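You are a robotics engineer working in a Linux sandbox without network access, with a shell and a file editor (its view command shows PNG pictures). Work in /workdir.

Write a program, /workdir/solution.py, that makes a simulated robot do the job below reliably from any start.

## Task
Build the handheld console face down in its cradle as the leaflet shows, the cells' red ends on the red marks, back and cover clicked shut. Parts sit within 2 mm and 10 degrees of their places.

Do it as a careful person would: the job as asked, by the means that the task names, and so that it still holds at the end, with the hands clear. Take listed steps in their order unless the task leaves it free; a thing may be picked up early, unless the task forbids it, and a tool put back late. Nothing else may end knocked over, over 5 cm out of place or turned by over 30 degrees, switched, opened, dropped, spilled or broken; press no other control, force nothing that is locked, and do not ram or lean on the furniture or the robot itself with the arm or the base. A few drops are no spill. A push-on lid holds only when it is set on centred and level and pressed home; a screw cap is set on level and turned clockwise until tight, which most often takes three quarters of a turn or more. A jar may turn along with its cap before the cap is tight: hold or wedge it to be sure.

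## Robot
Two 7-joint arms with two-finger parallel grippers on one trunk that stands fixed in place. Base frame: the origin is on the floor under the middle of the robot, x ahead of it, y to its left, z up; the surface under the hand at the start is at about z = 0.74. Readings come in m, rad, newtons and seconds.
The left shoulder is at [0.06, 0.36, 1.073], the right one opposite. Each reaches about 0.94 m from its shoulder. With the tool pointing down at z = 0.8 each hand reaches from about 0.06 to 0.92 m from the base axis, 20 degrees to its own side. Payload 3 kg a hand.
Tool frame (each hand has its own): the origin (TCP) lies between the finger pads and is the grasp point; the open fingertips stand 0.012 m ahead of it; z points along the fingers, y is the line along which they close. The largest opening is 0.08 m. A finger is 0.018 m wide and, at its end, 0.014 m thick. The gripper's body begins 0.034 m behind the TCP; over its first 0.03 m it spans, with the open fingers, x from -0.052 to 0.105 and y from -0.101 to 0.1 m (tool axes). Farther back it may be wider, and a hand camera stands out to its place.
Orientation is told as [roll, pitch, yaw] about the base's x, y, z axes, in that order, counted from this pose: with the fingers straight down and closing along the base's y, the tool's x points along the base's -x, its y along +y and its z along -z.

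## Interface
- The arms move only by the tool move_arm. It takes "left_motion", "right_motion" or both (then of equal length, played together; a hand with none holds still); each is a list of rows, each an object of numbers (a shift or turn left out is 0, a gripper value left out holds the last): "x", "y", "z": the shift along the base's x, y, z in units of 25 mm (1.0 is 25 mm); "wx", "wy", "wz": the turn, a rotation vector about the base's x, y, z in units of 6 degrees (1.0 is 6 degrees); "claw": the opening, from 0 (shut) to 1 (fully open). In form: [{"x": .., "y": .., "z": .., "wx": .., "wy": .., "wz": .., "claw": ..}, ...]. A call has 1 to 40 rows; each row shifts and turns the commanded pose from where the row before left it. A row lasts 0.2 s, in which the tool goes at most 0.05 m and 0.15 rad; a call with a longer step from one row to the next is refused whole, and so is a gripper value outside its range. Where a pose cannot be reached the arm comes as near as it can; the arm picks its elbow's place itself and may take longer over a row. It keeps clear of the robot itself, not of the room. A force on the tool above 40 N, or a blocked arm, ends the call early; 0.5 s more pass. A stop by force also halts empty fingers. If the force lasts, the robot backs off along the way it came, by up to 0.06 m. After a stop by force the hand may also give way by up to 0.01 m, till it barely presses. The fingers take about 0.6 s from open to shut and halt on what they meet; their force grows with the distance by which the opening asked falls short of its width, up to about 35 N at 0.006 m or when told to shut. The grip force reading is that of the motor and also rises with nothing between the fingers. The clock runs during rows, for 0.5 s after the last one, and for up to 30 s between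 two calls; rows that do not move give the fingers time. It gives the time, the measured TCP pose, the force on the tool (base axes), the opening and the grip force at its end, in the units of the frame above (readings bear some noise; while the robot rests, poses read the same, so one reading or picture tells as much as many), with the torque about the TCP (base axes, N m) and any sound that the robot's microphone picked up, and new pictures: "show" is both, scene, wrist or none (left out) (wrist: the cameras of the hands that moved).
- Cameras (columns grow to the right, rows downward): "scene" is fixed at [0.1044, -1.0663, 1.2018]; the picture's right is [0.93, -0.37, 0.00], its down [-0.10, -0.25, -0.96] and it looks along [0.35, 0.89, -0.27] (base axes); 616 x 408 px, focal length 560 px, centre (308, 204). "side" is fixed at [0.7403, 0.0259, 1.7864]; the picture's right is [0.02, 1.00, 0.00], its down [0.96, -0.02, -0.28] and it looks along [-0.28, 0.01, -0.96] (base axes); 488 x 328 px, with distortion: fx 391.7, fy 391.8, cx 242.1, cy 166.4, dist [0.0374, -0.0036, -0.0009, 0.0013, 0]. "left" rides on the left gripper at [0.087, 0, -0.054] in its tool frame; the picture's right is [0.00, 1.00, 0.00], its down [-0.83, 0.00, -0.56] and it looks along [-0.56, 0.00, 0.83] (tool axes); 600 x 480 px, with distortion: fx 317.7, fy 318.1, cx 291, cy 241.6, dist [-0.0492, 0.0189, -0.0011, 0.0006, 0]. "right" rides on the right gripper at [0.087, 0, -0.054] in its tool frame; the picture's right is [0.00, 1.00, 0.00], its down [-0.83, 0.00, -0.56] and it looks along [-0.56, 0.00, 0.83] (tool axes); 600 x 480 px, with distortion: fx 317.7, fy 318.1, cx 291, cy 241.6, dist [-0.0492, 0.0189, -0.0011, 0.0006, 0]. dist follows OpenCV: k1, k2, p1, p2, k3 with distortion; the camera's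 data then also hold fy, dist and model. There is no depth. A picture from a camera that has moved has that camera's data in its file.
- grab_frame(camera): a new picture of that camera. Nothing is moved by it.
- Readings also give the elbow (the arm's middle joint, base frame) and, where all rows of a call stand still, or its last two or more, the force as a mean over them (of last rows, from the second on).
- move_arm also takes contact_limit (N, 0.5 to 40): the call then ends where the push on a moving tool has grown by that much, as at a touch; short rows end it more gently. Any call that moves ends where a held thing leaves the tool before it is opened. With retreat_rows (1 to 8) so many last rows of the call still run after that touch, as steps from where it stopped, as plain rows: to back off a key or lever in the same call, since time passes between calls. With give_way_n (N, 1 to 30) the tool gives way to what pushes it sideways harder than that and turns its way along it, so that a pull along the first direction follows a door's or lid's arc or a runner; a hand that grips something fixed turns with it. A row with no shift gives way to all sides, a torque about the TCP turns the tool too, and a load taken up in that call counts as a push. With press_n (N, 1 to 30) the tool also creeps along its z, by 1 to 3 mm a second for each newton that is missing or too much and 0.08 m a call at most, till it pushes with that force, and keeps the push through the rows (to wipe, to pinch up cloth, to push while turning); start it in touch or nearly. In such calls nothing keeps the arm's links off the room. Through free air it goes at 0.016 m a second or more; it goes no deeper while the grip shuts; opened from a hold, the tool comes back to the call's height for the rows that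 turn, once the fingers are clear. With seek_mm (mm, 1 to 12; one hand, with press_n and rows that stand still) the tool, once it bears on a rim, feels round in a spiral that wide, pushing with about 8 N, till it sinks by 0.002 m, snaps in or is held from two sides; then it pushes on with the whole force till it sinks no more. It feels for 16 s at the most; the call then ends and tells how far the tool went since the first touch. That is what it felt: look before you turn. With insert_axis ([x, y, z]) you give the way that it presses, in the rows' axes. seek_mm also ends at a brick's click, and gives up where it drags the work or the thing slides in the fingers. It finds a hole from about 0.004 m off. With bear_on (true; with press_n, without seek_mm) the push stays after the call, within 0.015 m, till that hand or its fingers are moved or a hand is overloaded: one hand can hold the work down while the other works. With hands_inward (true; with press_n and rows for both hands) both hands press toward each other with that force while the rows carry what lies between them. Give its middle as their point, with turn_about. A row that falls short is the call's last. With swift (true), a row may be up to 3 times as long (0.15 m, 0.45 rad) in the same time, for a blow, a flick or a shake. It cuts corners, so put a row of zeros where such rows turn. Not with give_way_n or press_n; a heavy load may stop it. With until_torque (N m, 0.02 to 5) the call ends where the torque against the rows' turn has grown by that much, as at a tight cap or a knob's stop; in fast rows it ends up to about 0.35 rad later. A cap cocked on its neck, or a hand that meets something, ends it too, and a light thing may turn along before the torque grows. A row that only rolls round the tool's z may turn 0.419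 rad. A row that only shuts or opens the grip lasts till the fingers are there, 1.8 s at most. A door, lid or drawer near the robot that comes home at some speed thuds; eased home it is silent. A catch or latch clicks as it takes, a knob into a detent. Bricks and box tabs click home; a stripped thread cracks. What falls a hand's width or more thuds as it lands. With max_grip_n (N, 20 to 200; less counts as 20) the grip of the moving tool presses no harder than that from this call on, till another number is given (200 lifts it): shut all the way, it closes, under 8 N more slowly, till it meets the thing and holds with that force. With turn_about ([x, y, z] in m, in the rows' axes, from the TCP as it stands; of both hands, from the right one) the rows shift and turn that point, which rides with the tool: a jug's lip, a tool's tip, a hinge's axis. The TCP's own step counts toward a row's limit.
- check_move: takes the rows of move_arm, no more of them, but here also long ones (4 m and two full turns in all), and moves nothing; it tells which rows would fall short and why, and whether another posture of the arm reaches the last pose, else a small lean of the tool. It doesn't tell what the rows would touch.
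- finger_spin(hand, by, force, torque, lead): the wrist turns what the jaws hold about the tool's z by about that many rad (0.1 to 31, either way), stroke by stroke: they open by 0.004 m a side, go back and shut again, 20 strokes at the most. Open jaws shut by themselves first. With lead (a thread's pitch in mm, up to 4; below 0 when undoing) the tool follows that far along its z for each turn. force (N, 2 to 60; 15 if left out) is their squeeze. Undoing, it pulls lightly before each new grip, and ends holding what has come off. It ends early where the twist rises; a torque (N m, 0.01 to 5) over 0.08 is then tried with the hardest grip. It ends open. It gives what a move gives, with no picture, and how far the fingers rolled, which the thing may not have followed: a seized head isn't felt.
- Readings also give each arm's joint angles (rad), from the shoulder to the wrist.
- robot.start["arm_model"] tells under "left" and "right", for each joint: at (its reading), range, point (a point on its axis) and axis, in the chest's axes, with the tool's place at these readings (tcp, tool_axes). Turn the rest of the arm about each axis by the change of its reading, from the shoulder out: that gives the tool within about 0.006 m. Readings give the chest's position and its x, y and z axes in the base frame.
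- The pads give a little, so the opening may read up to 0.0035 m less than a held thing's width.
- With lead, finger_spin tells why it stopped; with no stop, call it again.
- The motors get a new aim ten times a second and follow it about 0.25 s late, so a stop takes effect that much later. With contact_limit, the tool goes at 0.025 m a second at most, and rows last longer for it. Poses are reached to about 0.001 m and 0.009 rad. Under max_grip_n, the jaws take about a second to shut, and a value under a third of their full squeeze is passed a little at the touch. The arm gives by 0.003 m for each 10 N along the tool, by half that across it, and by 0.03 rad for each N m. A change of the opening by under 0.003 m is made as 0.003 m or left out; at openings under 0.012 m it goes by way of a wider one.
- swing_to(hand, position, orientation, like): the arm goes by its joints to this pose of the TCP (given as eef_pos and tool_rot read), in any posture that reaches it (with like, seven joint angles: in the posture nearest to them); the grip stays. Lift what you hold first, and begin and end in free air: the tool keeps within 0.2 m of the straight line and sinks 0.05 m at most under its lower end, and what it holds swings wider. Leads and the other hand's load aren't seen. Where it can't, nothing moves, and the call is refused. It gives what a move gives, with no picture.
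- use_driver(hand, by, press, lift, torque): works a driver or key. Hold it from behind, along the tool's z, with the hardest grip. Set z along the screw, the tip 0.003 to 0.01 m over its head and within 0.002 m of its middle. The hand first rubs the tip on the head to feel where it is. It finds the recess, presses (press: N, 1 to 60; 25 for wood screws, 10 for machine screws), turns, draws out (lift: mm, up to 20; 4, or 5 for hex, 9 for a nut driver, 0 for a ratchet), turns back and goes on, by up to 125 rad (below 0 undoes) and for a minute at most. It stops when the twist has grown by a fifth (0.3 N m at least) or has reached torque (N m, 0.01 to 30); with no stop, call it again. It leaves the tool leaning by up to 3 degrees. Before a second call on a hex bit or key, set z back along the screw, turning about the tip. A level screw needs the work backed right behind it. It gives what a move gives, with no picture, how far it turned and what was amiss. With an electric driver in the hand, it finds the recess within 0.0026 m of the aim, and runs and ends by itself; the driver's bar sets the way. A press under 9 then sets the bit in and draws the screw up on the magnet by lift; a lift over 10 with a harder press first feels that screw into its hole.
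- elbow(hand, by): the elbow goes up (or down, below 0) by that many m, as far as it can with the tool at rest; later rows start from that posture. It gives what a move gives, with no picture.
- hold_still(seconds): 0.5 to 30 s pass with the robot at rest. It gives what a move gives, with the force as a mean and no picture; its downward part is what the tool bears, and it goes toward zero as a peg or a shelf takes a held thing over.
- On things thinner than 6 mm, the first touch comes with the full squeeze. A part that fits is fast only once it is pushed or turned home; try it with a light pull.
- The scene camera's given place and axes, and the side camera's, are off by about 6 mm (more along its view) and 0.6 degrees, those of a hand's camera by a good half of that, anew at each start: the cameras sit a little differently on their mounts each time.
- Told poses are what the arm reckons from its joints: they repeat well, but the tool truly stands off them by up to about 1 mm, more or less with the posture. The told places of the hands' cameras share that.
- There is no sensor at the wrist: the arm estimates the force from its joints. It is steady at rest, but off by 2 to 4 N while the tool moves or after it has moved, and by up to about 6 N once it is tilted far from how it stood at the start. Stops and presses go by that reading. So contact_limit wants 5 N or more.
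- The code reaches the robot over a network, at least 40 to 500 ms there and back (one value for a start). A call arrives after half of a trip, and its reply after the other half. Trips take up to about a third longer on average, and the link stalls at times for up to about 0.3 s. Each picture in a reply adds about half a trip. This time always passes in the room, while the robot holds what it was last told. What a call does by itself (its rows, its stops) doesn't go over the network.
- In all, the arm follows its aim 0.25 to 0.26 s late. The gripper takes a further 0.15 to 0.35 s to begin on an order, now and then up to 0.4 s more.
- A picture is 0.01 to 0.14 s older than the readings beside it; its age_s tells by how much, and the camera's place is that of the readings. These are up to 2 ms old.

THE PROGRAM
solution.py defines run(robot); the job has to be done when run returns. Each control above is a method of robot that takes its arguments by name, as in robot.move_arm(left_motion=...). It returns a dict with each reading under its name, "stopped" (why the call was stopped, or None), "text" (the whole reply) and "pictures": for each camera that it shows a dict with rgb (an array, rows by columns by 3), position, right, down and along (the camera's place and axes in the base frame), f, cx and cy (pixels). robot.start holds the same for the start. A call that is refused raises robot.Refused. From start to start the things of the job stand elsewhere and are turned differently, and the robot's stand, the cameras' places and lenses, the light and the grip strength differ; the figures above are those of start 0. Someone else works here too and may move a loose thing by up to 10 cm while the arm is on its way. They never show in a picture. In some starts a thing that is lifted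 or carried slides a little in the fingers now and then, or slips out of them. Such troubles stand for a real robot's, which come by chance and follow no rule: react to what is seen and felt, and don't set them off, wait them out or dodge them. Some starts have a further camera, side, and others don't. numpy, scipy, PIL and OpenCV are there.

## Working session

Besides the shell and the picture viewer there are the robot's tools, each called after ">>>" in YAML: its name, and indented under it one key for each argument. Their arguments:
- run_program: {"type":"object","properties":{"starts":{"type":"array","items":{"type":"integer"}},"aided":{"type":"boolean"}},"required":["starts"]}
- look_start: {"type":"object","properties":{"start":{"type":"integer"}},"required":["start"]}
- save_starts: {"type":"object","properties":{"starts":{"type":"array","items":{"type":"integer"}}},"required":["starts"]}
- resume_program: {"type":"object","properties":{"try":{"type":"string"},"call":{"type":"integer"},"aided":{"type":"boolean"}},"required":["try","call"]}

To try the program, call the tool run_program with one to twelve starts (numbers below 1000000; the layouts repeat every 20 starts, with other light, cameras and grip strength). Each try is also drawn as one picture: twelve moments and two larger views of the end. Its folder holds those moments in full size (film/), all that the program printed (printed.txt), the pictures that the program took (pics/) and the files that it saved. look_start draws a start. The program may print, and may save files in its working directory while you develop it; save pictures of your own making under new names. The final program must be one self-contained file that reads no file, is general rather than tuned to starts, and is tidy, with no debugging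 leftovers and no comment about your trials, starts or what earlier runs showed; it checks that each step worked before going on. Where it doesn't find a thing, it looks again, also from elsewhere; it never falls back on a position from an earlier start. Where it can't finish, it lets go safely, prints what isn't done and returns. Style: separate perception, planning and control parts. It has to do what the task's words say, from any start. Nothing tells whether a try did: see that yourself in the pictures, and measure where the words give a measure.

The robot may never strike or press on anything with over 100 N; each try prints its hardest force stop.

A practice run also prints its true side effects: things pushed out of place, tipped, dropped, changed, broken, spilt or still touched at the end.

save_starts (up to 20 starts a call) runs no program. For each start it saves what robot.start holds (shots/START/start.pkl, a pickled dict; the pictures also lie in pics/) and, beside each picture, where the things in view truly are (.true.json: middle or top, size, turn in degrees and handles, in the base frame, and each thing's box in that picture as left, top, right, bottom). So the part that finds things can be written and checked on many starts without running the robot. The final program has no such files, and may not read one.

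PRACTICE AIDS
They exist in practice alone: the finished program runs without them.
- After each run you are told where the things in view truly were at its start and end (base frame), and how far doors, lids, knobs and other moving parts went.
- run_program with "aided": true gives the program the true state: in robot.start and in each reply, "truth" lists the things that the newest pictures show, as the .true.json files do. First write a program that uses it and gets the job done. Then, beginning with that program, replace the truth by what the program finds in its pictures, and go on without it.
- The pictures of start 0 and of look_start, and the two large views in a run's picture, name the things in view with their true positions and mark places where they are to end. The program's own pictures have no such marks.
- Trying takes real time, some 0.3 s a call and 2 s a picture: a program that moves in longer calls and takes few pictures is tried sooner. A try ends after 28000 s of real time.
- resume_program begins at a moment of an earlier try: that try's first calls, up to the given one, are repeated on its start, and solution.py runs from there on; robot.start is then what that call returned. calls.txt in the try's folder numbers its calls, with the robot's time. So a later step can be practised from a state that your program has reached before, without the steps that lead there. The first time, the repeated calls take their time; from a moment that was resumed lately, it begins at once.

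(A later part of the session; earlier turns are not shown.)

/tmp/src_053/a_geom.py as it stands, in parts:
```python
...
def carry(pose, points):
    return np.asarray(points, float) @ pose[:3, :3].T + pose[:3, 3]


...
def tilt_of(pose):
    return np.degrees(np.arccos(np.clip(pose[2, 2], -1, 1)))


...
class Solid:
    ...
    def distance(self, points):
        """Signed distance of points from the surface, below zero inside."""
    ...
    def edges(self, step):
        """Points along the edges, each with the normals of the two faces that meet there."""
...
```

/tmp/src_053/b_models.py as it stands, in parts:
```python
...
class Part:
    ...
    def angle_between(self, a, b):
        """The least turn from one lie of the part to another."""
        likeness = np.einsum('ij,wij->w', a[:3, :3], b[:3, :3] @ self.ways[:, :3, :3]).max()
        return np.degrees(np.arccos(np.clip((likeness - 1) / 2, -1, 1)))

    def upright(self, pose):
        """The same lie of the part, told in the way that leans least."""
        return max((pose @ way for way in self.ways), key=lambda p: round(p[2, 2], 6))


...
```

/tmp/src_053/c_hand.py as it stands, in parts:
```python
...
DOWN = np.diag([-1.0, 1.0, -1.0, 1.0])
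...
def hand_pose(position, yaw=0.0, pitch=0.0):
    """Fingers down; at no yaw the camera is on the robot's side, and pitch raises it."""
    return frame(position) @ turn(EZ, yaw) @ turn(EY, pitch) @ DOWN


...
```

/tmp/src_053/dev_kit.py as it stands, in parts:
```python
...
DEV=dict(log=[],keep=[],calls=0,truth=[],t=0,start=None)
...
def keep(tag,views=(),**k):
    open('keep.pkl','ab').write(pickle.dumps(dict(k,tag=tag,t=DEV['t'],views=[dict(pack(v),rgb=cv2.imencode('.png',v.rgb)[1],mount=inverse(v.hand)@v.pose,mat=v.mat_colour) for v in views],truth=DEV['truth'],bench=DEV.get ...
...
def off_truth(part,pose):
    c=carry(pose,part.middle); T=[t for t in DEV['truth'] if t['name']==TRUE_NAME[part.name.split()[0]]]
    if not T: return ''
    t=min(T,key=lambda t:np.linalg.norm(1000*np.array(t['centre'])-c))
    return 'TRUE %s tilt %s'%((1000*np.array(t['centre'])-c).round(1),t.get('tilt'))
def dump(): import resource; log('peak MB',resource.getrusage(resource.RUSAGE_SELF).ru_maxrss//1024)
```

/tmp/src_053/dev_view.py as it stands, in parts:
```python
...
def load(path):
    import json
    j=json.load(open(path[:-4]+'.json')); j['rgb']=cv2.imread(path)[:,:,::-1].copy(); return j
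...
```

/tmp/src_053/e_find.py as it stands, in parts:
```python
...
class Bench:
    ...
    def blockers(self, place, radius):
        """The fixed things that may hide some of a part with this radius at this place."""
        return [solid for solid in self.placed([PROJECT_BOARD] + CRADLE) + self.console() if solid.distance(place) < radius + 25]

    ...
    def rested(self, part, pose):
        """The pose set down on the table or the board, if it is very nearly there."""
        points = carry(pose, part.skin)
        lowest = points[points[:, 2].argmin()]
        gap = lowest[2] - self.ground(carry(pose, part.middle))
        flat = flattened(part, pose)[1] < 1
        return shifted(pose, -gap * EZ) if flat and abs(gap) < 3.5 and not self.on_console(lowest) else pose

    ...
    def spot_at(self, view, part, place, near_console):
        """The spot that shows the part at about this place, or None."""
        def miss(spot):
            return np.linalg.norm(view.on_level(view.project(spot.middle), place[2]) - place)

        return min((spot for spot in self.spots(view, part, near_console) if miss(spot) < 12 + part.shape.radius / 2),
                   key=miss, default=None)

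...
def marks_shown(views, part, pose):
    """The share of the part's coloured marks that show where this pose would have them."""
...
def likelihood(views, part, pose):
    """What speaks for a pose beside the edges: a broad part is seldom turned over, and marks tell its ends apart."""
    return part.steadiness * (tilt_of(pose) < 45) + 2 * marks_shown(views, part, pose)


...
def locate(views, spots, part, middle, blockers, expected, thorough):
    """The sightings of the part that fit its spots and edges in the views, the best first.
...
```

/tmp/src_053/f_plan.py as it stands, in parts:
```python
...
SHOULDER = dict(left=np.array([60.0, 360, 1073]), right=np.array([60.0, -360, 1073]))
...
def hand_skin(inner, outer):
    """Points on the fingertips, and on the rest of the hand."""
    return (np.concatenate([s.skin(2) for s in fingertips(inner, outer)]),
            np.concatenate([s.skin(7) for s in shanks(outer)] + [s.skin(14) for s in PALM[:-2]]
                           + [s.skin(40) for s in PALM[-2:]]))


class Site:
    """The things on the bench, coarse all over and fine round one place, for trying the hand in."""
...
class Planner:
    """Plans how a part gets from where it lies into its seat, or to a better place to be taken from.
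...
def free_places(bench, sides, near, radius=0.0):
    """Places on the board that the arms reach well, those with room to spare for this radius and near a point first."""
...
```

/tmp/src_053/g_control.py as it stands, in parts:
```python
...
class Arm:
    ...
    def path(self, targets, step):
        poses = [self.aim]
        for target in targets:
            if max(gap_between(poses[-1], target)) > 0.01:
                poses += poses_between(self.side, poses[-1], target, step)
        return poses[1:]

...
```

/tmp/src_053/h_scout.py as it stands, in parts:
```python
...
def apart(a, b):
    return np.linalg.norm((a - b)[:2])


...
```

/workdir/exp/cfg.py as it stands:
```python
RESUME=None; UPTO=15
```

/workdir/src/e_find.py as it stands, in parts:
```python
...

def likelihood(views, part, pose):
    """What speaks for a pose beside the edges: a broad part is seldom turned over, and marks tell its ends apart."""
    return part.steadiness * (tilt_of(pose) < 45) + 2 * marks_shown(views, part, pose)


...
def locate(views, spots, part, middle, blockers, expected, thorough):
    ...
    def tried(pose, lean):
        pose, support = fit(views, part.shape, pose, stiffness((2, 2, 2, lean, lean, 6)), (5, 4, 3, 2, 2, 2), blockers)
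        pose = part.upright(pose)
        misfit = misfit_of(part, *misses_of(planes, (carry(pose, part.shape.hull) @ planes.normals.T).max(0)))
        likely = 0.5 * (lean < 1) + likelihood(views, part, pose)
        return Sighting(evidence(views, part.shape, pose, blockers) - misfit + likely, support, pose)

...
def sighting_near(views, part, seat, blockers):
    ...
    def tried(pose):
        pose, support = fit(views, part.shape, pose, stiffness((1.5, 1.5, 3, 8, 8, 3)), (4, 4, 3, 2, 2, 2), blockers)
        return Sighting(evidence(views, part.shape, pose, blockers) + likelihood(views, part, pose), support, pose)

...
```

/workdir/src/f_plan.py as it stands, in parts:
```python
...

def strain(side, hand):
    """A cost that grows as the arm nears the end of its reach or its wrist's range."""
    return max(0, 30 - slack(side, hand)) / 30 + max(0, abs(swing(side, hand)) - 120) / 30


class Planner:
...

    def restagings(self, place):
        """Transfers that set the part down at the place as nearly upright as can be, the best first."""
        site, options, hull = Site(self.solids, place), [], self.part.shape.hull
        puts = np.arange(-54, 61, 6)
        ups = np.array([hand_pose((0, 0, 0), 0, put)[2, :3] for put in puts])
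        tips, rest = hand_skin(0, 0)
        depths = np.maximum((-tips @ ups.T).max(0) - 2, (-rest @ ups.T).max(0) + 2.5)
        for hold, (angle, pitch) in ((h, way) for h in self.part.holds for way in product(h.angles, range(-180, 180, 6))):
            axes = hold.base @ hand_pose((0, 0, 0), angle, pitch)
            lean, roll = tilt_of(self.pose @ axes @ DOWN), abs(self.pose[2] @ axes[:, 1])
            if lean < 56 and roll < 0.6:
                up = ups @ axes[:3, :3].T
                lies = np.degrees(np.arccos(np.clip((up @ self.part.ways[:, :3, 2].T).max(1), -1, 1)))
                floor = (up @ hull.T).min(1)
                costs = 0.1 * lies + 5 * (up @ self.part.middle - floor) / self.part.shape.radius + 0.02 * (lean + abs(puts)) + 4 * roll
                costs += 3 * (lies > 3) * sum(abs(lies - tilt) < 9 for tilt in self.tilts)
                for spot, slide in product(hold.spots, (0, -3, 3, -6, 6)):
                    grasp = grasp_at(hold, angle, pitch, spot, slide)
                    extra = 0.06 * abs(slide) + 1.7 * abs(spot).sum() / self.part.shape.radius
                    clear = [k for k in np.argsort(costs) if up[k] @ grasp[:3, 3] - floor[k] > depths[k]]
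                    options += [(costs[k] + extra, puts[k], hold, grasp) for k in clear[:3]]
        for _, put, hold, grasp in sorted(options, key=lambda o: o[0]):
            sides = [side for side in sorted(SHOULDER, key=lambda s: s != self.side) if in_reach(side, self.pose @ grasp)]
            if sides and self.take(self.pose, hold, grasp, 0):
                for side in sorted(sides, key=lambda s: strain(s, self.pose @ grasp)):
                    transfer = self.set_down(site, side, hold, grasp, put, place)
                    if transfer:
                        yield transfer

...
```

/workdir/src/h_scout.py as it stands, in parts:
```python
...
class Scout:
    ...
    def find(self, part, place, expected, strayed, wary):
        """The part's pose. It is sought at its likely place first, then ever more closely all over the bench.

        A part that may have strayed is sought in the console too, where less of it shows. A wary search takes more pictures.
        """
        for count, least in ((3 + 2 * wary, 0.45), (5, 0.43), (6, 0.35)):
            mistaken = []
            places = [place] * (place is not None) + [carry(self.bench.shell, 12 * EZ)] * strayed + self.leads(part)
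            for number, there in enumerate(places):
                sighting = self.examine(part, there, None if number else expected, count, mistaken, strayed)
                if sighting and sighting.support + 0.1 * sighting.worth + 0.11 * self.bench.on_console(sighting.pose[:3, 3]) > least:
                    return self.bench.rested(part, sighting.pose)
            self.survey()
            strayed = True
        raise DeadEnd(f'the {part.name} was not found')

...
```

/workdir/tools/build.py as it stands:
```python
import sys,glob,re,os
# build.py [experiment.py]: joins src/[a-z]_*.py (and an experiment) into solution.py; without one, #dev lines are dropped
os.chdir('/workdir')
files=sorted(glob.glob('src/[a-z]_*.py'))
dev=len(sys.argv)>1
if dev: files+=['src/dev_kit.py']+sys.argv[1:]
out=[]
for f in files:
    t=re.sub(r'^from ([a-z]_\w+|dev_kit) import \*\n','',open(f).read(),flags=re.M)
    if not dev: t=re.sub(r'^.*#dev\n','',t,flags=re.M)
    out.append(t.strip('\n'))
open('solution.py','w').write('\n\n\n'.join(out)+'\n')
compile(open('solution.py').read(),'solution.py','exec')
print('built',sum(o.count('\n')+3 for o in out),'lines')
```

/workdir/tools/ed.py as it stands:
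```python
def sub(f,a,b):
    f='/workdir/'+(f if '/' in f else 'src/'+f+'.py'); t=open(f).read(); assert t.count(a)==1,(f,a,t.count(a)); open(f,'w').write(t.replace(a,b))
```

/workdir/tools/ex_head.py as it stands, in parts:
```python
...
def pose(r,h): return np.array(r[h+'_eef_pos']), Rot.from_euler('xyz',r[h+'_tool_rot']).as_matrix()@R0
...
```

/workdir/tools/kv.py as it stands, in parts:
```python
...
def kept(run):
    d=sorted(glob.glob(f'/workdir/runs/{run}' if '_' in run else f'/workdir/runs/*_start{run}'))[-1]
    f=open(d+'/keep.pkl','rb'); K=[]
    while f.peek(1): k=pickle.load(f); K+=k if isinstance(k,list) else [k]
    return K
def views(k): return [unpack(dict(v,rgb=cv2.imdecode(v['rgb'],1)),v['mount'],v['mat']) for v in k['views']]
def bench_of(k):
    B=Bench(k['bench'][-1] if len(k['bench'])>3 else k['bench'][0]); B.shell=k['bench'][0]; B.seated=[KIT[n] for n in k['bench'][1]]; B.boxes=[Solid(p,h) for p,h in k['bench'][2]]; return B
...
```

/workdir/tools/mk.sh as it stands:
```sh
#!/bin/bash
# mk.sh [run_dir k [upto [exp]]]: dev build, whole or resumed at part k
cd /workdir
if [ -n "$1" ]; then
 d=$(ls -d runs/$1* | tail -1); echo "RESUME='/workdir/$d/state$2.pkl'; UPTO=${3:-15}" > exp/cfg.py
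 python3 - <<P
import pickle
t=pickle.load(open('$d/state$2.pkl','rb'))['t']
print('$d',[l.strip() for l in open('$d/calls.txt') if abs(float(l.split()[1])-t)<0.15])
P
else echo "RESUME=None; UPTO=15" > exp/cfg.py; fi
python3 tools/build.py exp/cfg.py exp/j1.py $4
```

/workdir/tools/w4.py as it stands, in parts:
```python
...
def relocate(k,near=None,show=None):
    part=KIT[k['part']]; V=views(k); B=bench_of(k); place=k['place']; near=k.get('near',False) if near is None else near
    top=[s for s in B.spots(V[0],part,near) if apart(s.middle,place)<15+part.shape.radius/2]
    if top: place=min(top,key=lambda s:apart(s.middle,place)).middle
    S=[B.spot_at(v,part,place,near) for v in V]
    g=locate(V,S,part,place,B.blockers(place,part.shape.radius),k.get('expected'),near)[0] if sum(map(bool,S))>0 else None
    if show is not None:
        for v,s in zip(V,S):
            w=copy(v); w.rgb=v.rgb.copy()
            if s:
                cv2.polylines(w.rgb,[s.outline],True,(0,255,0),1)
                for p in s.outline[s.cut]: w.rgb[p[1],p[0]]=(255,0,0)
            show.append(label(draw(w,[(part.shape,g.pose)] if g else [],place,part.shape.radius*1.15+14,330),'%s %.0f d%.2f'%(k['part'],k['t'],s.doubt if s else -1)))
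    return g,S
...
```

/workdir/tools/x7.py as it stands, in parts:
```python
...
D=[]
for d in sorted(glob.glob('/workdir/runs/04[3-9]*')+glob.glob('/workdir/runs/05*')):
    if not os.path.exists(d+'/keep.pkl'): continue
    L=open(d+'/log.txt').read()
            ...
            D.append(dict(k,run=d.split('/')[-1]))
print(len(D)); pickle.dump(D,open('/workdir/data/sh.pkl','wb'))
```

```bash
cd /workdir/tools; cat > x8.py <<'E'
from w4 import *
from multiprocessing import Pool
D=pickle.load(open('/workdir/data/sh.pkl','rb'))
def one(i):
    k=D[i]; part=KIT[k['part']]; V=views(k); B=bench_of(k); place=k['place']
    S=[B.spot_at(v,part,place,False) for v in V]
    F=locate(V,S,part,place,B.blockers(place,part.shape.radius),k['expected'],False)
    U=[]
    for s in F:
        if all(part.angle_between(s.pose,u.pose)>45 for u in U): U.append(s)
    DEV['truth']=k['truth']
    return '%s %4.0f exp %3.0f true %s | '%(k['run'][-12:].replace('start',''),k['t'],tilt_of(k['expected']),off_truth(part,F[0].pose).split('tilt')[-1])+'  '.join('t%.0f x%+.0f a%.0f w%.2f'%(tilt_of(u.pose),u.pose[2,0],part.angle_between(u.pose,k['expected']),u.worth) for u in U[:4])
with Pool(2) as p: print('\n'.join(p.map(one,range(len(D)),1)))
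E
time OMP_NUM_THREADS=1 python3 x8.py
```

```text
043_78  581 exp  90 true  90 | t96 x-1 a6 w2.63  t90 x-1 a179 w2.07  t93 x+1 a179 w1.26  t0 x-0 a90 w1.25
043_86  399 exp 102 true  90 | t90 x-1 a12 w3.25  t90 x-1 a180 w1.90  t0 x-0 a180 w1.26  t90 x+1 a180 w1.24
043_88  646 exp 108 true  90 | t90 x-1 a179 w2.35  t90 x-1 a18 w2.18  t0 x-0 a108 w0.84  t0 x+0 a180 w0.84
043_88  694 exp  12 true  180 | t180 x-0 a180 w3.41  t0 x-0 a12 w2.28  t91 x+1 a180 w1.84  t90 x-1 a78 w1.54
043_88  736 exp 120 true  90 | t90 x-1 a180 w2.18  t90 x-1 a30 w2.18  t0 x-0 a120 w1.24  t0 x+0 a180 w1.04
043_88  786 exp  24 true  180 | t180 x+0 a180 w3.29  t0 x+0 a24 w2.53  t90 x+1 a179 w1.99  t90 x-1 a66 w1.81
043_88  838 exp  90 true  90 | t90 x-1 a90 w3.18  t90 x-1 a179 w2.52  t0 x+0 a121 w1.32  t90 x+1 a90 w1.07
043_90  520 exp  42 true  90 | t90 x+1 a48 w1.57  t90 x+1 a180 w1.23  t0 x+0 a42 w0.74  t90 x-1 a180 w0.40
043_98  531 exp  90 true  90 | t90 x-1 a0 w3.50  t90 x-1 a179 w2.44  t90 x+1 a180 w1.58  t0 x-0 a90 w1.39
046_95  394 exp  90 true  90 | t90 x+1 a1 w1.55  t90 x+1 a179 w1.35  t0 x+0 a90 w0.89  t0 x-0 a179 w0.76
047_106  356 exp 108 true  90 | t90 x-1 a18 w2.95  t90 x-1 a180 w2.38  t90 x+1 a180 w1.65  t0 x-0 a108 w1.40
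047_108  465 exp 108 true  90 | t90 x+1 a18 w2.84  t90 x+1 a180 w2.22  t0 x+0 a108 w1.67  t0 x-0 a180 w1.15
047_108  506 exp  12 true  90 | t90 x+1 a78 w1.85  t90 x+1 a180 w1.29  t0 x-0 a180 w0.87  t90 x-1 a180 w0.81
047_110  411 exp  12 true  180 | t180 x+0 a180 w3.04  t0 x-0 a12 w2.48  t90 x-1 a102 w1.86  t90 x+1 a179 w1.66
047_110  449 exp 102 true  90 | t92 x-1 a10 w2.18  t87 x-1 a180 w1.51  t98 x+1 a160 w0.69  t0 x+0 a180 w0.58
047_115  406 exp  90 true  90 | t90 x+1 a180 w2.52  t90 x+1 a180 w2.14  t0 x+0 a179 w1.39  t0 x-0 a90 w0.95
047_115  420 exp  90 true  90 | t92 x+1 a179 w2.14  t90 x+1 a0 w2.08  t0 x-0 a180 w1.06  t0 x+0 a90 w0.99
047_115  468 exp  18 true  180 | t180 x-0 a180 w3.42  t0 x+0 a18 w2.23  t90 x+1 a72 w1.85  t90 x+1 a180 w1.61
047_115  510 exp 102 true  90 | t90 x-1 a12 w2.28  t90 x-1 a180 w1.37  t90 x+1 a180 w0.68  t0 x-0 a180 w0.61
049_129  386 exp   0 true  0 | t90 x-1 a90 w2.62  t0 x-0 a1 w2.43  t90 x+1 a179 w2.22  t180 x-0 a180 w1.65
049_129  419 exp  18 true  90 | t96 x+1 a114 w1.70  t90 x+1 a179 w1.66  t0 x+0 a180 w0.81  t90 x-1 a72 w0.55
049_129  460 exp  30 true  90 | t90 x+1 a60 w1.95  t90 x+1 a177 w1.40  t0 x+0 a177 w0.85  t90 x-1 a178 w0.65
049_129  500 exp  90 true  90 | t90 x+1 a178 w1.89  t90 x+1 a0 w1.64  t90 x-1 a180 w1.11  t0 x-0 a180 w1.10
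049_129  547 exp  42 true  90 | t90 x+1 a48 w1.77  t93 x+1 a179 w1.31  t0 x-0 a42 w0.59  t90 x-1 a180 w0.46
049_129  585 exp  18 true  180 | t180 x-0 a180 w3.10  t0 x-0 a18 w2.13  t94 x+1 a179 w1.53  t90 x+1 a72 w1.26
049_129  621 exp 108 true  90 | t90 x-1 a18 w2.09  t90 x-1 a179 w1.62  t0 x-0 a108 w0.92  t92 x+1 a180 w0.80
049_129  661 exp  54 true  90 | t90 x-1 a36 w2.99  t90 x-1 a179 w2.38  t90 x+1 a180 w1.48  t0 x-0 a180 w1.22
049_129  696 exp  66 true  90 | t90 x-1 a24 w2.88  t90 x-1 a179 w2.03  t90 x+1 a180 w1.53  t0 x+0 a180 w1.33
049_130  414 exp  24 true  180 | t180 x+0 a179 w3.49  t0 x-0 a24 w2.74  t90 x-1 a179 w1.95  t90 x+1 a178 w1.85
049_130  460 exp 102 true  90 | t90 x-1 a178 w2.49  t95 x-1 a8 w2.25  t0 x+0 a102 w0.88  t90 x+1 a168 w0.79
049_130  500 exp  36 true  180 | t180 x+0 a180 w3.25  t0 x-0 a36 w2.26  t90 x-1 a180 w1.45  t90 x-1 a54 w1.30
049_130  545 exp 114 true  90 | t90 x-1 a178 w2.10  t90 x-1 a24 w2.09  t0 x-0 a114 w0.93  t90 x+1 a156 w0.91
049_130  586 exp  48 true  90 | t90 x-1 a42 w2.78  t90 x-1 a180 w2.57  t0 x-0 a180 w1.45  t90 x+1 a180 w1.38
049_130  630 exp  18 true  180 | t180 x+0 a180 w3.18  t0 x-0 a18 w2.12  t90 x-1 a72 w1.42  t93 x+1 a180 w1.29
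049_130  670 exp 126 true  90 | t90 x+1 a180 w2.77  t91 x+1 a35 w2.69  t90 x-1 a144 w1.74  t0 x+0 a126 w1.60
049_130  708 exp  60 true  90 | t91 x+1 a177 w3.19  t91 x+1 a31 w2.76  t0 x+0 a178 w1.78  t91 x-1 a151 w1.33
049_131  429 exp  90 true  90 | t92 x-1 a3 w2.69  t90 x-1 a180 w2.52  t100 x+1 a170 w1.13  t4 x+0 a180 w1.02
049_132  435 exp  24 true  90 | t101 x-1 a179 w2.43  t90 x-1 a114 w2.30  t0 x-0 a24 w1.17  t102 x+1 a78 w1.16
049_132  479 exp  36 true  180 | t180 x+0 a180 w3.03  t0 x+0 a36 w2.05  t90 x-1 a54 w1.32  t90 x-1 a179 w1.21
049_132  519 exp 102 true  90 | t90 x-1 a12 w2.22  t90 x-1 a179 w1.43  t7 x+0 a180 w0.67  t10 x-0 a92 w0.45
049_132  558 exp  48 true  90 | t90 x-1 a42 w2.67  t90 x-1 a178 w1.53  t0 x+0 a179 w1.04  t90 x+1 a179 w0.83
049_135  523 exp  90 true  90 | t90 x+1 a180 w3.53  t90 x+1 a180 w2.76  t0 x+0 a179 w2.12  t0 x-0 a90 w1.82
049_138  463 exp  90 true  90 | t90 x-1 a0 w3.37  t90 x-1 a180 w2.40  t98 x+1 a178 w1.32  t0 x-0 a180 w1.23
053_146  478 exp 102 true  90 | t90 x-1 a12 w2.87  t90 x-1 a180 w2.22  t3 x+0 a177 w1.12  t0 x-0 a102 w1.06
053_150  448 exp  12 true  180 | t180 x+0 a180 w1.81  t0 x-0 a12 w1.41  t97 x+1 a180 w0.71  t90 x-1 a179 w0.65
053_150  489 exp 102 true  90 | t94 x-1 a8 w2.01  t90 x-1 a180 w1.51  t93 x+1 a180 w0.48  t0 x+0 a180 w0.47
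053_155  517 exp  92 true  90 | t92 x+1 a1 w1.39  t90 x+1 a180 w1.09  t0 x+0 a92 w0.64  t0 x-0 a179 w0.53
053_155  550 exp  92 true  90 | t90 x+1 a2 w0.81  t90 x+1 a180 w0.69  t0 x+0 a180 w0.25  t90 x-1 a180 w0.14
053_155  588 exp  90 true  90 | t93 x+1 a3 w1.18  t90 x+1 a179 w1.07  t0 x+0 a90 w0.35  t90 x-1 a180 w0.35
real	1m1.779s
user	1m58.947s
sys	0m0.603s
```

```bash
cd /workdir/tools; cat > e60.py <<'E'
from ed import sub
sub('e_find','''def likelihood(views, part, pose):
    """What speaks for a pose beside the edges: a broad part is seldom turned over, and marks tell its ends apart."""
    return part.steadiness * (tilt_of(pose) < 45) + 2 * marks_shown(views, part, pose)
''','''def likelihood(views, part, pose, expected):
    """What speaks for a pose beside the edges.

    A broad part is seldom turned over, marks tell its ends apart, and one on its side is mostly still as it was left.
    """
    strange = expected is not None and abs(tilt_of(pose) - 90) < 45 and part.angle_between(expected, pose) > 85
    return part.steadiness * (tilt_of(pose) < 45) + 2 * marks_shown(views, part, pose) - 0.5 * strange
''')
sub('e_find','likely = 0.5 * (lean < 1) + likelihood(views, part, pose)','likely = 0.5 * (lean < 1) + likelihood(views, part, pose, expected)')
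sub('e_find','+ likelihood(views, part, pose), support, pose)','+ likelihood(views, part, pose, seat), support, pose)')
sub('h_scout','((3 + 2 * wary, 0.45), (5, 0.43), (6, 0.35))','((3 + 2 * wary, 0.45), (5, 0.4), (6, 0.3), (6, 0.2))')
sub('f_plan','''def strain(side, hand):''','''def toppled(heights):
    """For each stage of a full roll, the stage at which a thing comes to rest if its middle is so high at each."""
    stages = np.arange(len(heights))
    beside = (stages + np.array([[0], [-1], [1]])) % len(stages)
    rests = beside[heights[beside].argmin(0), stages]
    for _ in range(6):
        rests = rests[rests]
    return rests


def strain(side, hand):''')
sub('f_plan','''        """Transfers that set the part down at the place as nearly upright as can be, the best first."""
        site, options, hull = Site(self.solids, place), [], self.part.shape.hull
        puts = np.arange(-54, 61, 6)
        ups = np.array([hand_pose((0, 0, 0), 0, put)[2, :3] for put in puts])
        tips, rest = hand_skin(0, 0)
        depths = np.maximum((-tips @ ups.T).max(0) - 2, (-rest @ ups.T).max(0) + 2.5)
''','''        """Transfers that leave the part at the place as nearly upright as can be, the best first."""
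        site, options, puts = Site(self.solids, place), [], np.arange(-180, 180, 3)
        ups = np.array([hand_pose((0, 0, 0), 0, put)[2, :3] for put in puts])
        tips, rest = hand_skin(0, 0)
        depths = np.maximum((-tips @ ups.T).max(0) - 2, (-rest @ ups.T).max(0) + 2.5)
        depths[(puts < -54) | (puts > 60)] = np.inf
''')
sub('f_plan','''                lies = np.degrees(np.arccos(np.clip((up @ self.part.ways[:, :3, 2].T).max(1), -1, 1)))
                floor = (up @ hull.T).min(1)
                costs = 0.1 * lies + 5 * (up @ self.part.middle - floor) / self.part.shape.radius + 0.02 * (lean + abs(puts)) + 4 * roll
                costs += 3 * (lies > 3) * sum(abs(lies - tilt) < 9 for tilt in self.tilts)
''','''                floor = (up @ self.part.shape.hull.T).min(1)
                costs = self.release_costs(up, floor) + 0.02 * (lean + abs(puts)) + 4 * roll
                order = np.argsort(costs)
''')
sub('f_plan','''                    clear = [k for k in np.argsort(costs) if up[k] @ grasp[:3, 3] - floor[k] > depths[k]]
                    options += [(costs[k] + extra, puts[k], hold, grasp) for k in clear[:3]]
''','''                    clear = order[(up @ grasp[:3, 3] - floor > depths)[order]]
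                    options += [(costs[k] + extra, puts[k], hold, grasp) for k in clear[:4]]
''')
sub('f_plan','''    def restagings(self, place):''','''    def release_costs(self, up, floor):
        """What it costs to let go of the part at each stage of a full roll, given which way is up and its lowest point.

        It should come to rest as upright as can be. One that falls far onto its side may topple on.
        """
        lies = np.degrees(np.arccos(np.clip((up @ self.part.ways[:, :3, 2].T).max(1), -1, 1)))
        heights = (up @ self.part.middle - floor) / self.part.shape.radius
        rests = toppled(heights)
        falls = (heights - heights[rests]) * (lies[rests] > 30)
        repeats = (lies > 3) * sum(abs(lies - tilt) < 4 for tilt in self.tilts)
        return 0.07 * (lies + lies[rests]) + 5 * heights + 20 * falls + repeats

    def restagings(self, place):''')
E
PYTHONPATH=. python3 e60.py; cat > x9.py <<'E'
# first restaging plan for kept sightings of tilted parts: release tilt, and with repeats
from w4 import *
from multiprocessing import Pool
import os
F='/workdir/data/tilted.pkl'
if not os.path.exists(F):
    D=[]
    for d in sorted(glob.glob('/workdir/runs/04[3-9]*')+glob.glob('/workdir/runs/05*')):
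        if not os.path.exists(d+'/keep.pkl'): continue
        n={}
        for k in kept(d.split('/')[-1]):
            if k['tag']=='seen' and tilt_of(k['pose'])>12:
                key=(k['part'],round(tilt_of(k['pose'])/20)); n[key]=n.get(key,0)+1
                if n[key]<3: k['views']=[]; D.append(dict(k,run=d.split('/')[-1]))
    pickle.dump(D,open(F,'wb'))
D=pickle.load(open(F,'rb'))
def one(i):
    k=D[i]; part=KIT[k['part']]; B=bench_of(k); pose=B.rested(part,k['pose']); out=[]; tilts=[]; t0=time.time()
    B.boxes=[b for b in B.boxes if b.distance(carry(pose,part.middle))>0]
    for n in range(N):
        tr=None
        for boxes,margin in ((B.boxes,2.5),(B.boxes,1.0),([],1.0)):
            P=Planner(B,part,pose,'right',boxes,margin,[],tilts)
            tr=next(P.restagings(free_places(B,SHOULDER,pose[:3,3],part.shape.radius)[0]),None)
            if tr: break
        if not tr: out.append('-'); break
        g=B.shell@tr.goal; tilts.append(tilt_of(part.upright(g))); out.append('%.0f(w%.0f %.0f>%.0f)'%(tilts[-1],tr.hold.width,tilt_of(pose@tr.grasp@DOWN),tilt_of(g@tr.grasp@DOWN)))
    return k['part'][:5].replace('right','left '),round(tilt_of(pose)),k['run'][-12:].replace('start',''),' '.join(out),round((time.time()-t0)/len(out),1)
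N=int(sys.argv[1]); I=[i for i,k in enumerate(D) if eval(sys.argv[2],dict(n=k['part'],t=tilt_of(k['pose']),i=i))]
with Pool(2) as p: R=p.map(one,I,1)
for r in sorted(R): print(*r)
E
time OMP_NUM_THREADS=1 python3 x9.py 5 "'loud' in n or 'cover' in n"
```

```text
cover 16 046_92 0(w44 16>0) 0(w44 16>0) 0(w44 16>0) 0(w44 16>0) 0(w44 16>0) 0.3
cover 16 047_111 0(w64 16>0) 0(w64 16>0) 0(w64 16>0) 0(w64 16>0) 0(w64 16>0) 0.3
cover 16 047_112 0(w44 16>0) 0(w44 16>0) 0(w44 16>0) 0(w44 16>0) 0(w44 16>0) 0.3
cover 16 049_132 0(w44 16>0) 0(w44 16>0) 0(w44 16>0) 0(w44 16>0) 0(w44 16>0) 0.3
cover 17 053_151 0(w64 17>0) 0(w64 17>0) 0(w64 17>0) 0(w64 17>0) 0(w64 17>0) 0.3
cover 18 043_78 0(w64 18>0) 0(w64 18>0) 0(w64 18>0) 0(w64 18>0) 0(w64 18>0) 0.3
cover 18 043_91 0(w64 18>0) 0(w64 18>0) 0(w64 18>0) 0(w64 18>0) 0(w64 18>0) 0.3
cover 18 047_105 0(w44 18>0) 0(w44 18>0) 0(w44 18>0) 0(w44 18>0) 0(w44 18>0) 0.3
cover 18 053_145 0(w44 18>0) 0(w44 18>0) 0(w44 18>0) 0(w44 18>0) 0(w44 18>0) 0.3
cover 18 053_145 0(w44 18>0) 0(w44 18>0) 0(w44 18>0) 0(w44 18>0) 0(w44 18>0) 0.3
cover 19 043_85 0(w44 19>0) 0(w44 19>0) 0(w44 19>0) 0(w44 19>0) 0(w44 19>0) 0.3
cover 19 043_85 0(w44 19>0) 0(w44 19>0) 0(w44 19>0) 0(w44 19>0) 0(w44 19>0) 0.3
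cover 19 043_91 0(w64 19>0) 0(w64 19>0) 0(w64 19>0) 0(w64 19>0) 0(w64 19>0) 0.3
cover 19 043_98 0(w64 19>0) 0(w64 19>0) 0(w64 19>0) 0(w64 19>0) 0(w64 19>0) 0.3
cover 19 046_94 0(w44 19>0) 0(w44 19>0) 0(w44 19>0) 0(w44 19>0) 0(w44 19>0) 0.3
cover 19 046_94 0(w44 19>0) 0(w44 19>0) 0(w44 19>0) 0(w44 19>0) 0(w44 19>0) 0.3
cover 19 047_105 0(w44 19>0) 0(w44 19>0) 0(w44 19>0) 0(w44 19>0) 0(w44 19>0) 0.3
cover 19 047_114 0(w44 19>0) 0(w44 19>0) 0(w44 19>0) 0(w44 19>0) 0(w44 19>0) 0.3
cover 19 047_114 0(w44 19>0) 0(w44 19>0) 0(w44 19>0) 0(w44 19>0) 0(w44 19>0) 0.3
cover 19 049_131 0(w64 19>0) 0(w64 19>0) 0(w64 19>0) 0(w64 19>0) 0(w64 19>0) 0.3
cover 19 049_134 0(w44 19>0) 0(w44 19>0) 0(w44 19>0) 0(w44 19>0) 0(w44 19>0) 0.3
cover 20 043_78 0(w64 20>0) 0(w64 20>0) 0(w64 20>0) 0(w64 20>0) 0(w64 20>0) 0.3
cover 20 043_98 0(w64 20>0) 0(w64 20>0) 0(w64 20>0) 0(w64 20>0) 0(w64 20>0) 0.3
cover 20 046_99 0(w44 20>0) 0(w44 20>0) 0(w44 20>0) 0(w44 20>0) 0(w44 20>0) 0.3
cover 20 047_111 0(w64 20>0) 0(w64 20>0) 0(w64 20>0) 0(w64 20>0) 0(w64 20>0) 0.3
cover 20 049_139 0(w44 20>0) 0(w44 20>0) 0(w44 20>0) 0(w44 20>0) 0(w44 20>0) 0.3
cover 20 049_139 0(w44 20>0) 0(w44 20>0) 0(w44 20>0) 0(w44 20>0) 0(w44 20>0) 0.3
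cover 20 053_151 0(w64 20>0) 0(w64 20>0) 0(w64 20>0) 0(w64 20>0) 0(w64 20>0) 0.3
cover 22 049_138 0(w64 22>0) 0(w64 22>0) 0(w64 22>0) 0(w64 22>0) 0(w64 22>0) 0.3
cover 23 046_103 0(w64 23>0) 0(w64 23>0) 0(w64 23>0) 0(w64 23>0) 0(w64 23>0) 0.3
cover 24 046_103 0(w64 24>0) 0(w64 24>0) 0(w64 24>0) 0(w64 24>0) 0(w64 24>0) 0.3
cover 24 053_143 0(w64 24>0) 0(w64 24>0) 0(w64 24>0) 0(w64 24>0) 0(w64 24>0) 0.3
cover 25 043_88 0(w64 25>0) 0(w64 25>0) 0(w64 25>0) 0(w64 25>0) 0(w64 25>0) 0.3
cover 26 043_84 0(w64 26>0) 0(w64 26>0) 0(w64 26>0) 0(w64 26>0) 0(w64 26>0) 0.3
cover 26 047_108 0(w64 26>0) 0(w64 26>0) 0(w64 26>0) 0(w64 26>0) 0(w64 26>0) 0.3
cover 26 053_143 0(w64 26>0) 0(w64 26>0) 0(w64 26>0) 0(w64 26>0) 0(w64 26>0) 0.3
cover 27 043_84 0(w64 27>0) 0(w64 27>0) 0(w64 27>0) 0(w64 27>0) 0(w64 27>0) 0.3
cover 27 046_104 0(w64 27>0) 0(w64 27>0) 0(w64 27>0) 0(w64 27>0) 0(w64 27>0) 0.3
cover 27 046_104 0(w64 27>0) 0(w64 27>0) 0(w64 27>0) 0(w64 27>0) 0(w64 27>0) 0.3
cover 27 047_108 0(w64 27>0) 0(w64 27>0) 0(w64 27>0) 0(w64 27>0) 0(w64 27>0) 0.3
cover 90 046_99 3(w64 36>51) 3(w64 36>51) 3(w64 36>51) 3(w64 36>51) 3(w64 36>51) 0.3
cover 180 046_99 72(w44 54>54) 72(w44 54>54) 72(w44 54>54) 72(w44 54>54) 72(w44 54>54) 0.5
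cover 180 046_99 72(w44 54>54) 72(w44 54>54) 72(w44 54>54) 72(w44 54>54) 72(w44 54>54) 0.5
louds 39 053_155 0(w14 39>0) 0(w14 39>0) 0(w14 39>0) 0(w14 39>0) 0(w14 39>0) 27.7
louds 114 043_78 36(w18 48>30) 42(w18 30>42) 48(w18 36>30) 36(w18 48>30) 54(w18 36>24) 0.7
louds 114 043_86 - 18.4
louds 114 047_106 - 16.3
louds 115 043_98 36(w18 49>30) 42(w18 49>24) 36(w18 49>30) 48(w18 49>18) 54(w18 49>12) 0.8
louds 115 049_121 39(w18 25>51) 45(w18 25>45) 51(w18 25>39) 39(w18 25>51) 57(w18 31>27) 0.8
louds 115 053_141 36(w18 49>30) 42(w18 49>24) 36(w18 49>30) 48(w18 49>18) 54(w18 49>12) 0.7
louds 115 053_161 39(w18 32>45) 45(w18 25>45) 51(w18 25>39) 39(w18 32>45) 57(w18 25>33) 0.9
louds 116 049_138 39(w18 32>45) 45(w18 32>39) 39(w18 32>45) 51(w18 38>27) 57(w18 38>21) 0.7
louds 117 046_101 45(w18 27>45) 51(w18 27>39) 57(w18 27>33) 45(w18 27>45) 63(w18 27>27) 1.0
louds 124 053_146 - 19.5
louds 175 046_101 - 25.5
louds 180 049_121 - 22.5
louds 180 053_141 - 22.4
louds 180 053_141 114(w18 18>48) 120(w18 18>42) 108(w18 30>42) 114(w18 18>48) 102(w18 30>48) 0.8
louds 180 053_155 114(w18 18>48) 120(w18 18>42) 108(w18 30>42) 114(w18 18>48) 102(w18 30>48) 0.9
louds 180 053_161 - 23.7
louds 180 053_161 114(w18 18>48) 120(w18 18>42) 108(w18 24>48) 114(w18 18>48) 102(w18 36>42) 0.9
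real	4m10.134s
user	6m29.979s
sys	0m1.940s
```

```bash
cd /workdir/tools; cat > e61.py <<'E'
from ed import sub
sub('f_plan','''falls = (heights - heights[rests]) * (lies[rests] > 30)''','''falls = (heights - heights[rests]) * ((lies > 65) | (lies[rests] > 30))''')
sub('f_plan','''It should come to rest as upright as can be. One that falls far onto its side may topple on.''','''It should come to rest as upright as can be. One that falls far from or onto its side may topple on.''')
E
PYTHONPATH=. python3 e61.py; sed -i 's/B.boxes=\[b for b/B.leaflet=leaflet_room(0,0).moved(frame((60,0,0))); B.boxes=[b for b/' x9.py; time OMP_NUM_THREADS=1 python3 x9.py 5 "t>40 and ('loud' not in n or i%2)" | awk '{k=$1" "$2; n[k]++; if(n[k]<4) print}'
```

```text
blue  72 053_143 0(w13 30>42) 0(w13 30>42) 0(w13 30>42) 0(w13 30>42) 0(w13 30>42) 0.6
blue  76 046_103 0(w13 46>30) 0(w13 46>30) 0(w13 46>30) 0(w13 46>30) 0(w13 46>30) 0.6
blue  78 053_143 0(w13 30>48) 0(w13 30>48) 0(w13 30>48) 0(w13 30>48) 0(w13 30>48) 0.6
cover 90 046_99 3(w64 36>51) 3(w64 36>51) 3(w64 36>51) 3(w64 36>51) 3(w64 36>51) 0.3
cover 180 046_99 90(w64 36>54) 84(w64 36>60) 96(w64 48>36) 90(w64 36>54) 78(w64 42>60) 0.4
cover 180 046_99 90(w64 36>54) 84(w64 36>60) 96(w64 48>36) 90(w64 36>54) 78(w64 42>60) 0.4
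cross 44 046_104 0(w28 44>0) 0(w28 44>0) 0(w28 44>0) 0(w28 44>0) 0(w28 44>0) 0.5
cross 48 053_155 0(w28 36>12) 0(w28 36>12) 0(w28 36>12) 0(w28 36>12) 0(w28 36>12) 0.5
cross 51 043_88 0(w28 51>0) 0(w28 51>0) 0(w28 51>0) 0(w28 51>0) 0(w28 51>0) 0.4
cross 51 047_108 0(w28 51>0) 0(w28 51>0) 0(w28 51>0) 0(w28 51>0) 0(w28 51>0) 0.4
cross 51 047_108 0(w28 51>0) 0(w28 51>0) 0(w28 51>0) 0(w28 51>0) 0(w28 51>0) 0.4
cross 55 043_89 0(w28 37>18) 0(w28 37>18) 0(w28 37>18) 0(w28 37>18) 0(w28 37>18) 0.5
cross 64 043_78 0(w28 46>18) 0(w28 46>18) 0(w28 46>18) 0(w28 46>18) 0(w28 46>18) 0.4
cross 64 043_98 0(w28 52>12) 0(w28 52>12) 0(w28 52>12) 0(w28 52>12) 0(w28 52>12) 0.4
cross 64 049_138 0(w28 52>12) 0(w28 52>12) 0(w28 52>12) 0(w28 52>12) 0(w28 52>12) 0.4
cross 90 046_104 12(w28 48>30) 18(w28 48>24) 12(w28 48>30) 24(w28 18>48) 30(w28 12>48) 0.8
cross 90 046_104 45(w23 0>45) 51(w23 0>39) 57(w23 0>33) 45(w23 0>45) 63(w23 0>27) 2.5
cross 90 053_155 12(w28 30>48) 18(w28 24>48) 12(w28 30>48) 24(w28 18>48) 18(w28 24>48) 0.7
cross 180 043_78 - 46.1
cross 180 043_78 180(w23 0>0) 93(w23 36>51) 180(w23 0>0) 99(w23 30>51) 93(w23 36>51) 2.9
left  53 049_129 0(w9 41>12) 0(w9 41>12) 0(w9 41>12) 0(w9 41>12) 0(w9 41>12) 0.3
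left  54 043_89 0(w9 38>18) 0(w9 38>18) 0(w9 38>18) 0(w9 38>18) 0(w9 38>18) 0.3
left  54 047_109 0(w9 38>18) 0(w9 38>18) 0(w9 38>18) 0(w9 38>18) 0(w9 38>18) 0.3
left  80 043_87 - 4.4
left  89 049_138 90(w10 17>0) 90(w10 17>0) 90(w10 17>0) 90(w10 17>0) 90(w10 17>0) 0.7
left  90 043_86 18(w31 30>42) 24(w31 24>42) 30(w31 36>24) 18(w31 30>42) 36(w31 30>24) 0.3
left  90 043_87 15(w31 36>39) 21(w31 36>33) 27(w31 30>33) 15(w31 36>39) 33(w31 30>27) 0.3
left  90 043_88 15(w31 36>39) 21(w31 36>33) 27(w31 36>27) 15(w31 36>39) 33(w31 36>21) 0.3
left  91 043_78 90(w10 15>0) 90(w10 15>0) 90(w10 15>0) 90(w10 15>0) 90(w10 15>0) 0.6
left  91 043_98 90(w10 17>0) 90(w10 17>0) 90(w10 17>0) 90(w10 17>0) 90(w10 17>0) 0.6
left  91 046_92 21(w26 25>45) 27(w26 25>39) 33(w26 25>33) 21(w26 25>45) 39(w26 25>27) 0.3
left  92 046_95 90(w10 2>0) 90(w10 2>0) 90(w10 2>0) 90(w10 2>0) 90(w10 2>0) 0.7
left  92 047_110 18(w31 26>48) 24(w31 38>30) 30(w31 38>24) 36(w31 38>18) 18(w31 26>48) 0.3
left  92 049_131 18(w31 44>30) 24(w31 44>24) 30(w31 32>30) 36(w31 32>24) 18(w31 44>30) 0.3
left  93 046_97 27(w31 15>51) 33(w31 15>45) 39(w31 15>39) 27(w31 15>51) 45(w31 15>33) 0.4
left  93 047_110 12(w26 51>30) 18(w26 51>24) 24(w26 51>18) 12(w26 51>30) 30(w26 51>12) 0.3
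left  93 049_137 27(w31 15>51) 33(w31 15>45) 39(w31 15>39) 27(w31 15>51) 45(w31 15>33) 0.3
left  94 053_150 21(w31 28>45) 27(w31 28>39) 33(w31 34>27) 21(w31 28>45) 39(w31 34>21) 0.3
left  96 043_78 18(w31 48>30) 24(w31 30>42) 30(w31 30>36) 36(w31 30>30) 18(w31 48>30) 0.3
left  96 049_129 21(w26 30>45) 27(w26 30>39) 33(w26 36>27) 21(w26 30>45) 39(w26 36>21) 0.4
left  101 049_132 24(w31 47>30) 33(w31 23>45) 39(w31 23>39) 24(w31 47>30) 45(w31 23>33) 0.3
left  137 046_96 90(w31 17>30) 84(w31 17>36) 78(w31 17>42) 72(w31 17>48) 54(w31 53>30) 0.3
left  137 053_151 90(w31 23>24) 84(w31 23>30) 78(w31 23>36) 54(w31 41>42) 72(w31 23>42) 0.3
left  138 043_87 90(w31 18>30) 84(w31 18>36) 78(w31 18>42) 72(w31 18>48) 54(w31 54>30) 0.3
left  176 047_106 108(w31 28>48) 114(w31 22>48) 108(w31 28>48) 120(w31 22>42) 114(w31 22>48) 0.5
left  180 043_86 102(w31 48>30) 108(w31 24>48) 102(w31 48>30) 114(w31 18>48) 108(w31 24>48) 0.4
left  180 043_88 105(w26 24>51) 111(w31 24>45) 105(w26 24>51) 117(w31 18>45) 111(w31 24>45) 0.5
left  180 043_88 105(w26 24>51) 90(w9 36>54) 111(w31 24>45) 105(w26 24>51) 117(w31 18>45) 0.4
louds 114 043_78 36(w18 48>30) 42(w18 30>42) 48(w18 36>30) 36(w18 48>30) 54(w18 36>24) 0.8
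louds 115 043_98 36(w18 49>30) 42(w18 49>24) 36(w18 49>30) 48(w18 49>18) 54(w18 49>12) 0.8
louds 117 046_101 45(w18 27>45) 51(w18 27>39) 57(w18 27>33) 45(w18 27>45) 63(w18 27>27) 1.0
louds 124 053_146 48(w18 28>48) 54(w18 28>42) 60(w18 28>36) 48(w18 28>48) 54(w18 28>42) 0.7
louds 180 049_121 114(w18 18>48) 120(w18 12>48) 108(w18 24>48) 114(w18 18>48) 120(w18 12>48) 1.2
louds 180 053_141 114(w18 18>48) 120(w18 18>42) 108(w18 30>42) 114(w18 18>48) 102(w18 30>48) 0.9
louds 180 053_155 114(w18 18>48) 120(w18 18>42) 108(w18 30>42) 114(w18 18>48) 102(w18 30>48) 0.9
red k 42 047_115 - 28.5
red k 58 053_146 0(w13 28>30) 0(w13 28>30) 0(w13 28>30) 0(w13 28>30) 0(w13 28>30) 0.7
start 60 043_87 - 10.3
start 67 047_107 - 9.5
start 71 053_151 9(w32 11>51) 15(w32 11>45) 21(w32 11>39) 9(w32 11>51) 27(w32 11>33) 0.4
start 72 047_111 9(w32 12>51) 15(w32 12>45) 21(w32 12>39) 9(w32 12>51) 27(w32 12>33) 0.4
start 72 049_131 9(w32 12>51) 15(w32 12>45) 21(w32 12>39) 9(w32 12>51) 27(w32 12>33) 0.4
start 73 043_91 9(w32 13>51) 15(w32 13>45) 21(w32 13>39) 9(w32 13>51) 27(w32 13>33) 0.4
start 73 047_107 6(w32 19>48) 12(w32 19>42) 18(w32 19>36) 6(w32 19>48) 24(w32 19>30) 0.3
start 73 047_108 3(w32 25>45) 9(w32 19>45) 15(w32 19>39) 21(w32 19>33) 3(w32 25>45) 0.3
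start 74 046_103 6(w32 20>48) 12(w32 20>42) 18(w32 20>36) 6(w32 20>48) 24(w32 20>30) 0.4
start 74 047_111 0(w32 50>24) 0(w32 50>24) 0(w32 50>24) 0(w32 50>24) 0(w32 50>24) 0.3
start 74 053_143 6(w32 20>48) 12(w32 20>42) 18(w32 20>36) 6(w32 20>48) 24(w32 20>30) 0.3
start 75 046_94 0(w32 45>30) 0(w32 45>30) 0(w32 45>30) 0(w32 45>30) 0(w32 45>30) 0.3
start 75 049_134 0(w32 45>30) 0(w32 45>30) 0(w32 45>30) 0(w32 45>30) 0(w32 45>30) 0.3
start 76 043_87 12(w32 16>48) 18(w32 16>42) 24(w32 16>36) 30(w32 16>30) 12(w32 16>48) 0.4
start 77 043_88 - 8.2
start 77 043_88 9(w32 29>39) 18(w32 11>48) 24(w32 11>42) 30(w32 11>36) 9(w32 29>39) 0.4
start 77 047_108 - 8.3
start 88 053_147 24(w32 16>48) 30(w32 16>42) 24(w32 16>48) 30(w32 16>42) 24(w32 16>48) 0.4
start 90 043_87 24(w32 18>48) 30(w32 18>42) 24(w32 18>48) 30(w32 18>42) 24(w32 18>48) 0.4
start 90 047_107 21(w32 18>51) 27(w32 18>45) 21(w32 18>51) 27(w32 12>51) 21(w32 18>51) 0.4
start 90 047_114 24(w32 12>54) 30(w32 6>54) 24(w32 12>54) 30(w32 6>54) 24(w32 12>54) 3.5
start 119 053_144 45(w9 35>57) 51(w9 31>57) 57(w9 31>51) 45(w9 35>57) 63(w9 31>45) 3.4
start 122 043_87 - 10.5
start 124 049_131 - 8.3
start 124 053_147 60(w9 21>60) 60(w9 21>60) 60(w9 21>60) 60(w9 21>60) 60(w9 21>60) 0.9
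start 127 043_87 66(w9 16>60) 66(w9 16>60) 72(w9 16>54) 66(w9 16>60) 72(w9 16>54) 0.9
start 129 047_107 54(w9 23>60) 60(w9 20>60) 54(w9 23>60) 60(w9 20>60) 54(w9 23>60) 0.8
start 133 053_147 60(w9 17>60) 60(w9 17>60) 60(w9 17>60) 60(w9 17>60) 60(w9 17>60) 0.7
real	4m6.135s
user	7m52.219s
sys	0m12.302s
```

```bash
cd /workdir/tools; cat > e62.py <<'E'
from ed import sub
sub('f_plan','''        falls = (heights - heights[rests]) * ((lies > 65) | (lies[rests] > 30))
''','''        ends = np.maximum(lies[rests], lies * (lies > 65))
        falls = np.minimum(heights - heights[rests], 0.15) * (ends > 30)
''')
sub('f_plan','0.07 * (lies + lies[rests]) + 5','0.07 * (lies + ends) + 5')
sub('f_plan','''It should come to rest as upright as can be. One that falls far from or onto its side may topple on.''','''It should come to rest as upright as can be. One that leans much is not trusted to right itself,
        and one that falls far onto its side may topple on.''')
E
PYTHONPATH=. python3 e62.py; time OMP_NUM_THREADS=1 python3 x9.py 5 "t>100 and 'start' not in n and ('loud' not in n or i%2)" | awk '{k=$1" "$2; n[k]++; if(n[k]<3) print}'; cd ..; bash tools/mk.sh
```

```text
cover 180 046_99 90(w64 36>54) 84(w64 36>60) 90(w64 36>54) 78(w64 42>60) 96(w64 48>36) 0.5
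cover 180 046_99 90(w64 36>54) 84(w64 36>60) 90(w64 36>54) 78(w64 42>60) 96(w64 48>36) 0.5
cross 180 043_78 - 45.7
cross 180 043_78 93(w23 36>51) 99(w23 30>51) 93(w23 36>51) 105(w23 24>51) 99(w23 30>51) 3.0
left  101 049_132 24(w31 47>30) 33(w31 23>45) 39(w31 23>39) 24(w31 47>30) 45(w31 23>33) 0.3
left  137 046_96 90(w31 17>30) 84(w31 17>36) 78(w31 17>42) 72(w31 17>48) 54(w31 53>30) 0.3
left  137 053_151 90(w31 23>24) 84(w31 23>30) 78(w31 23>36) 54(w31 41>42) 72(w31 23>42) 0.3
left  138 043_87 90(w31 18>30) 84(w31 18>36) 78(w31 18>42) 72(w31 18>48) 54(w31 54>30) 0.3
left  176 047_106 108(w31 28>48) 108(w31 28>48) 114(w31 22>48) 108(w31 28>48) 114(w31 22>48) 0.9
left  180 043_86 102(w31 48>30) 108(w31 24>48) 102(w31 48>30) 108(w31 24>48) 102(w31 48>30) 0.6
left  180 043_88 105(w26 24>51) 111(w31 24>45) 105(w26 24>51) 93(w9 30>57) 99(w9 24>57) 0.7
louds 114 043_78 36(w18 48>30) 42(w18 30>42) 48(w18 36>30) 36(w18 48>30) 54(w18 36>24) 0.8
louds 115 043_98 36(w18 49>30) 42(w18 49>24) 36(w18 49>30) 48(w18 49>18) 54(w18 49>12) 0.8
louds 117 046_101 45(w18 27>45) 51(w18 27>39) 57(w18 27>33) 45(w18 27>45) 63(w18 27>27) 0.9
louds 124 053_146 48(w18 28>48) 54(w18 28>42) 60(w18 28>36) 48(w18 28>48) 54(w18 28>42) 0.6
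louds 180 049_121 114(w18 18>48) 108(w18 24>48) 120(w18 12>48) 114(w18 18>48) 108(w18 24>48) 1.2
louds 180 053_141 114(w18 18>48) 108(w18 30>42) 120(w18 12>48) 114(w18 18>48) 102(w18 30>48) 0.9
built 2320 lines
real	1m12.330s
user	2m20.392s
sys	0m2.485s
```

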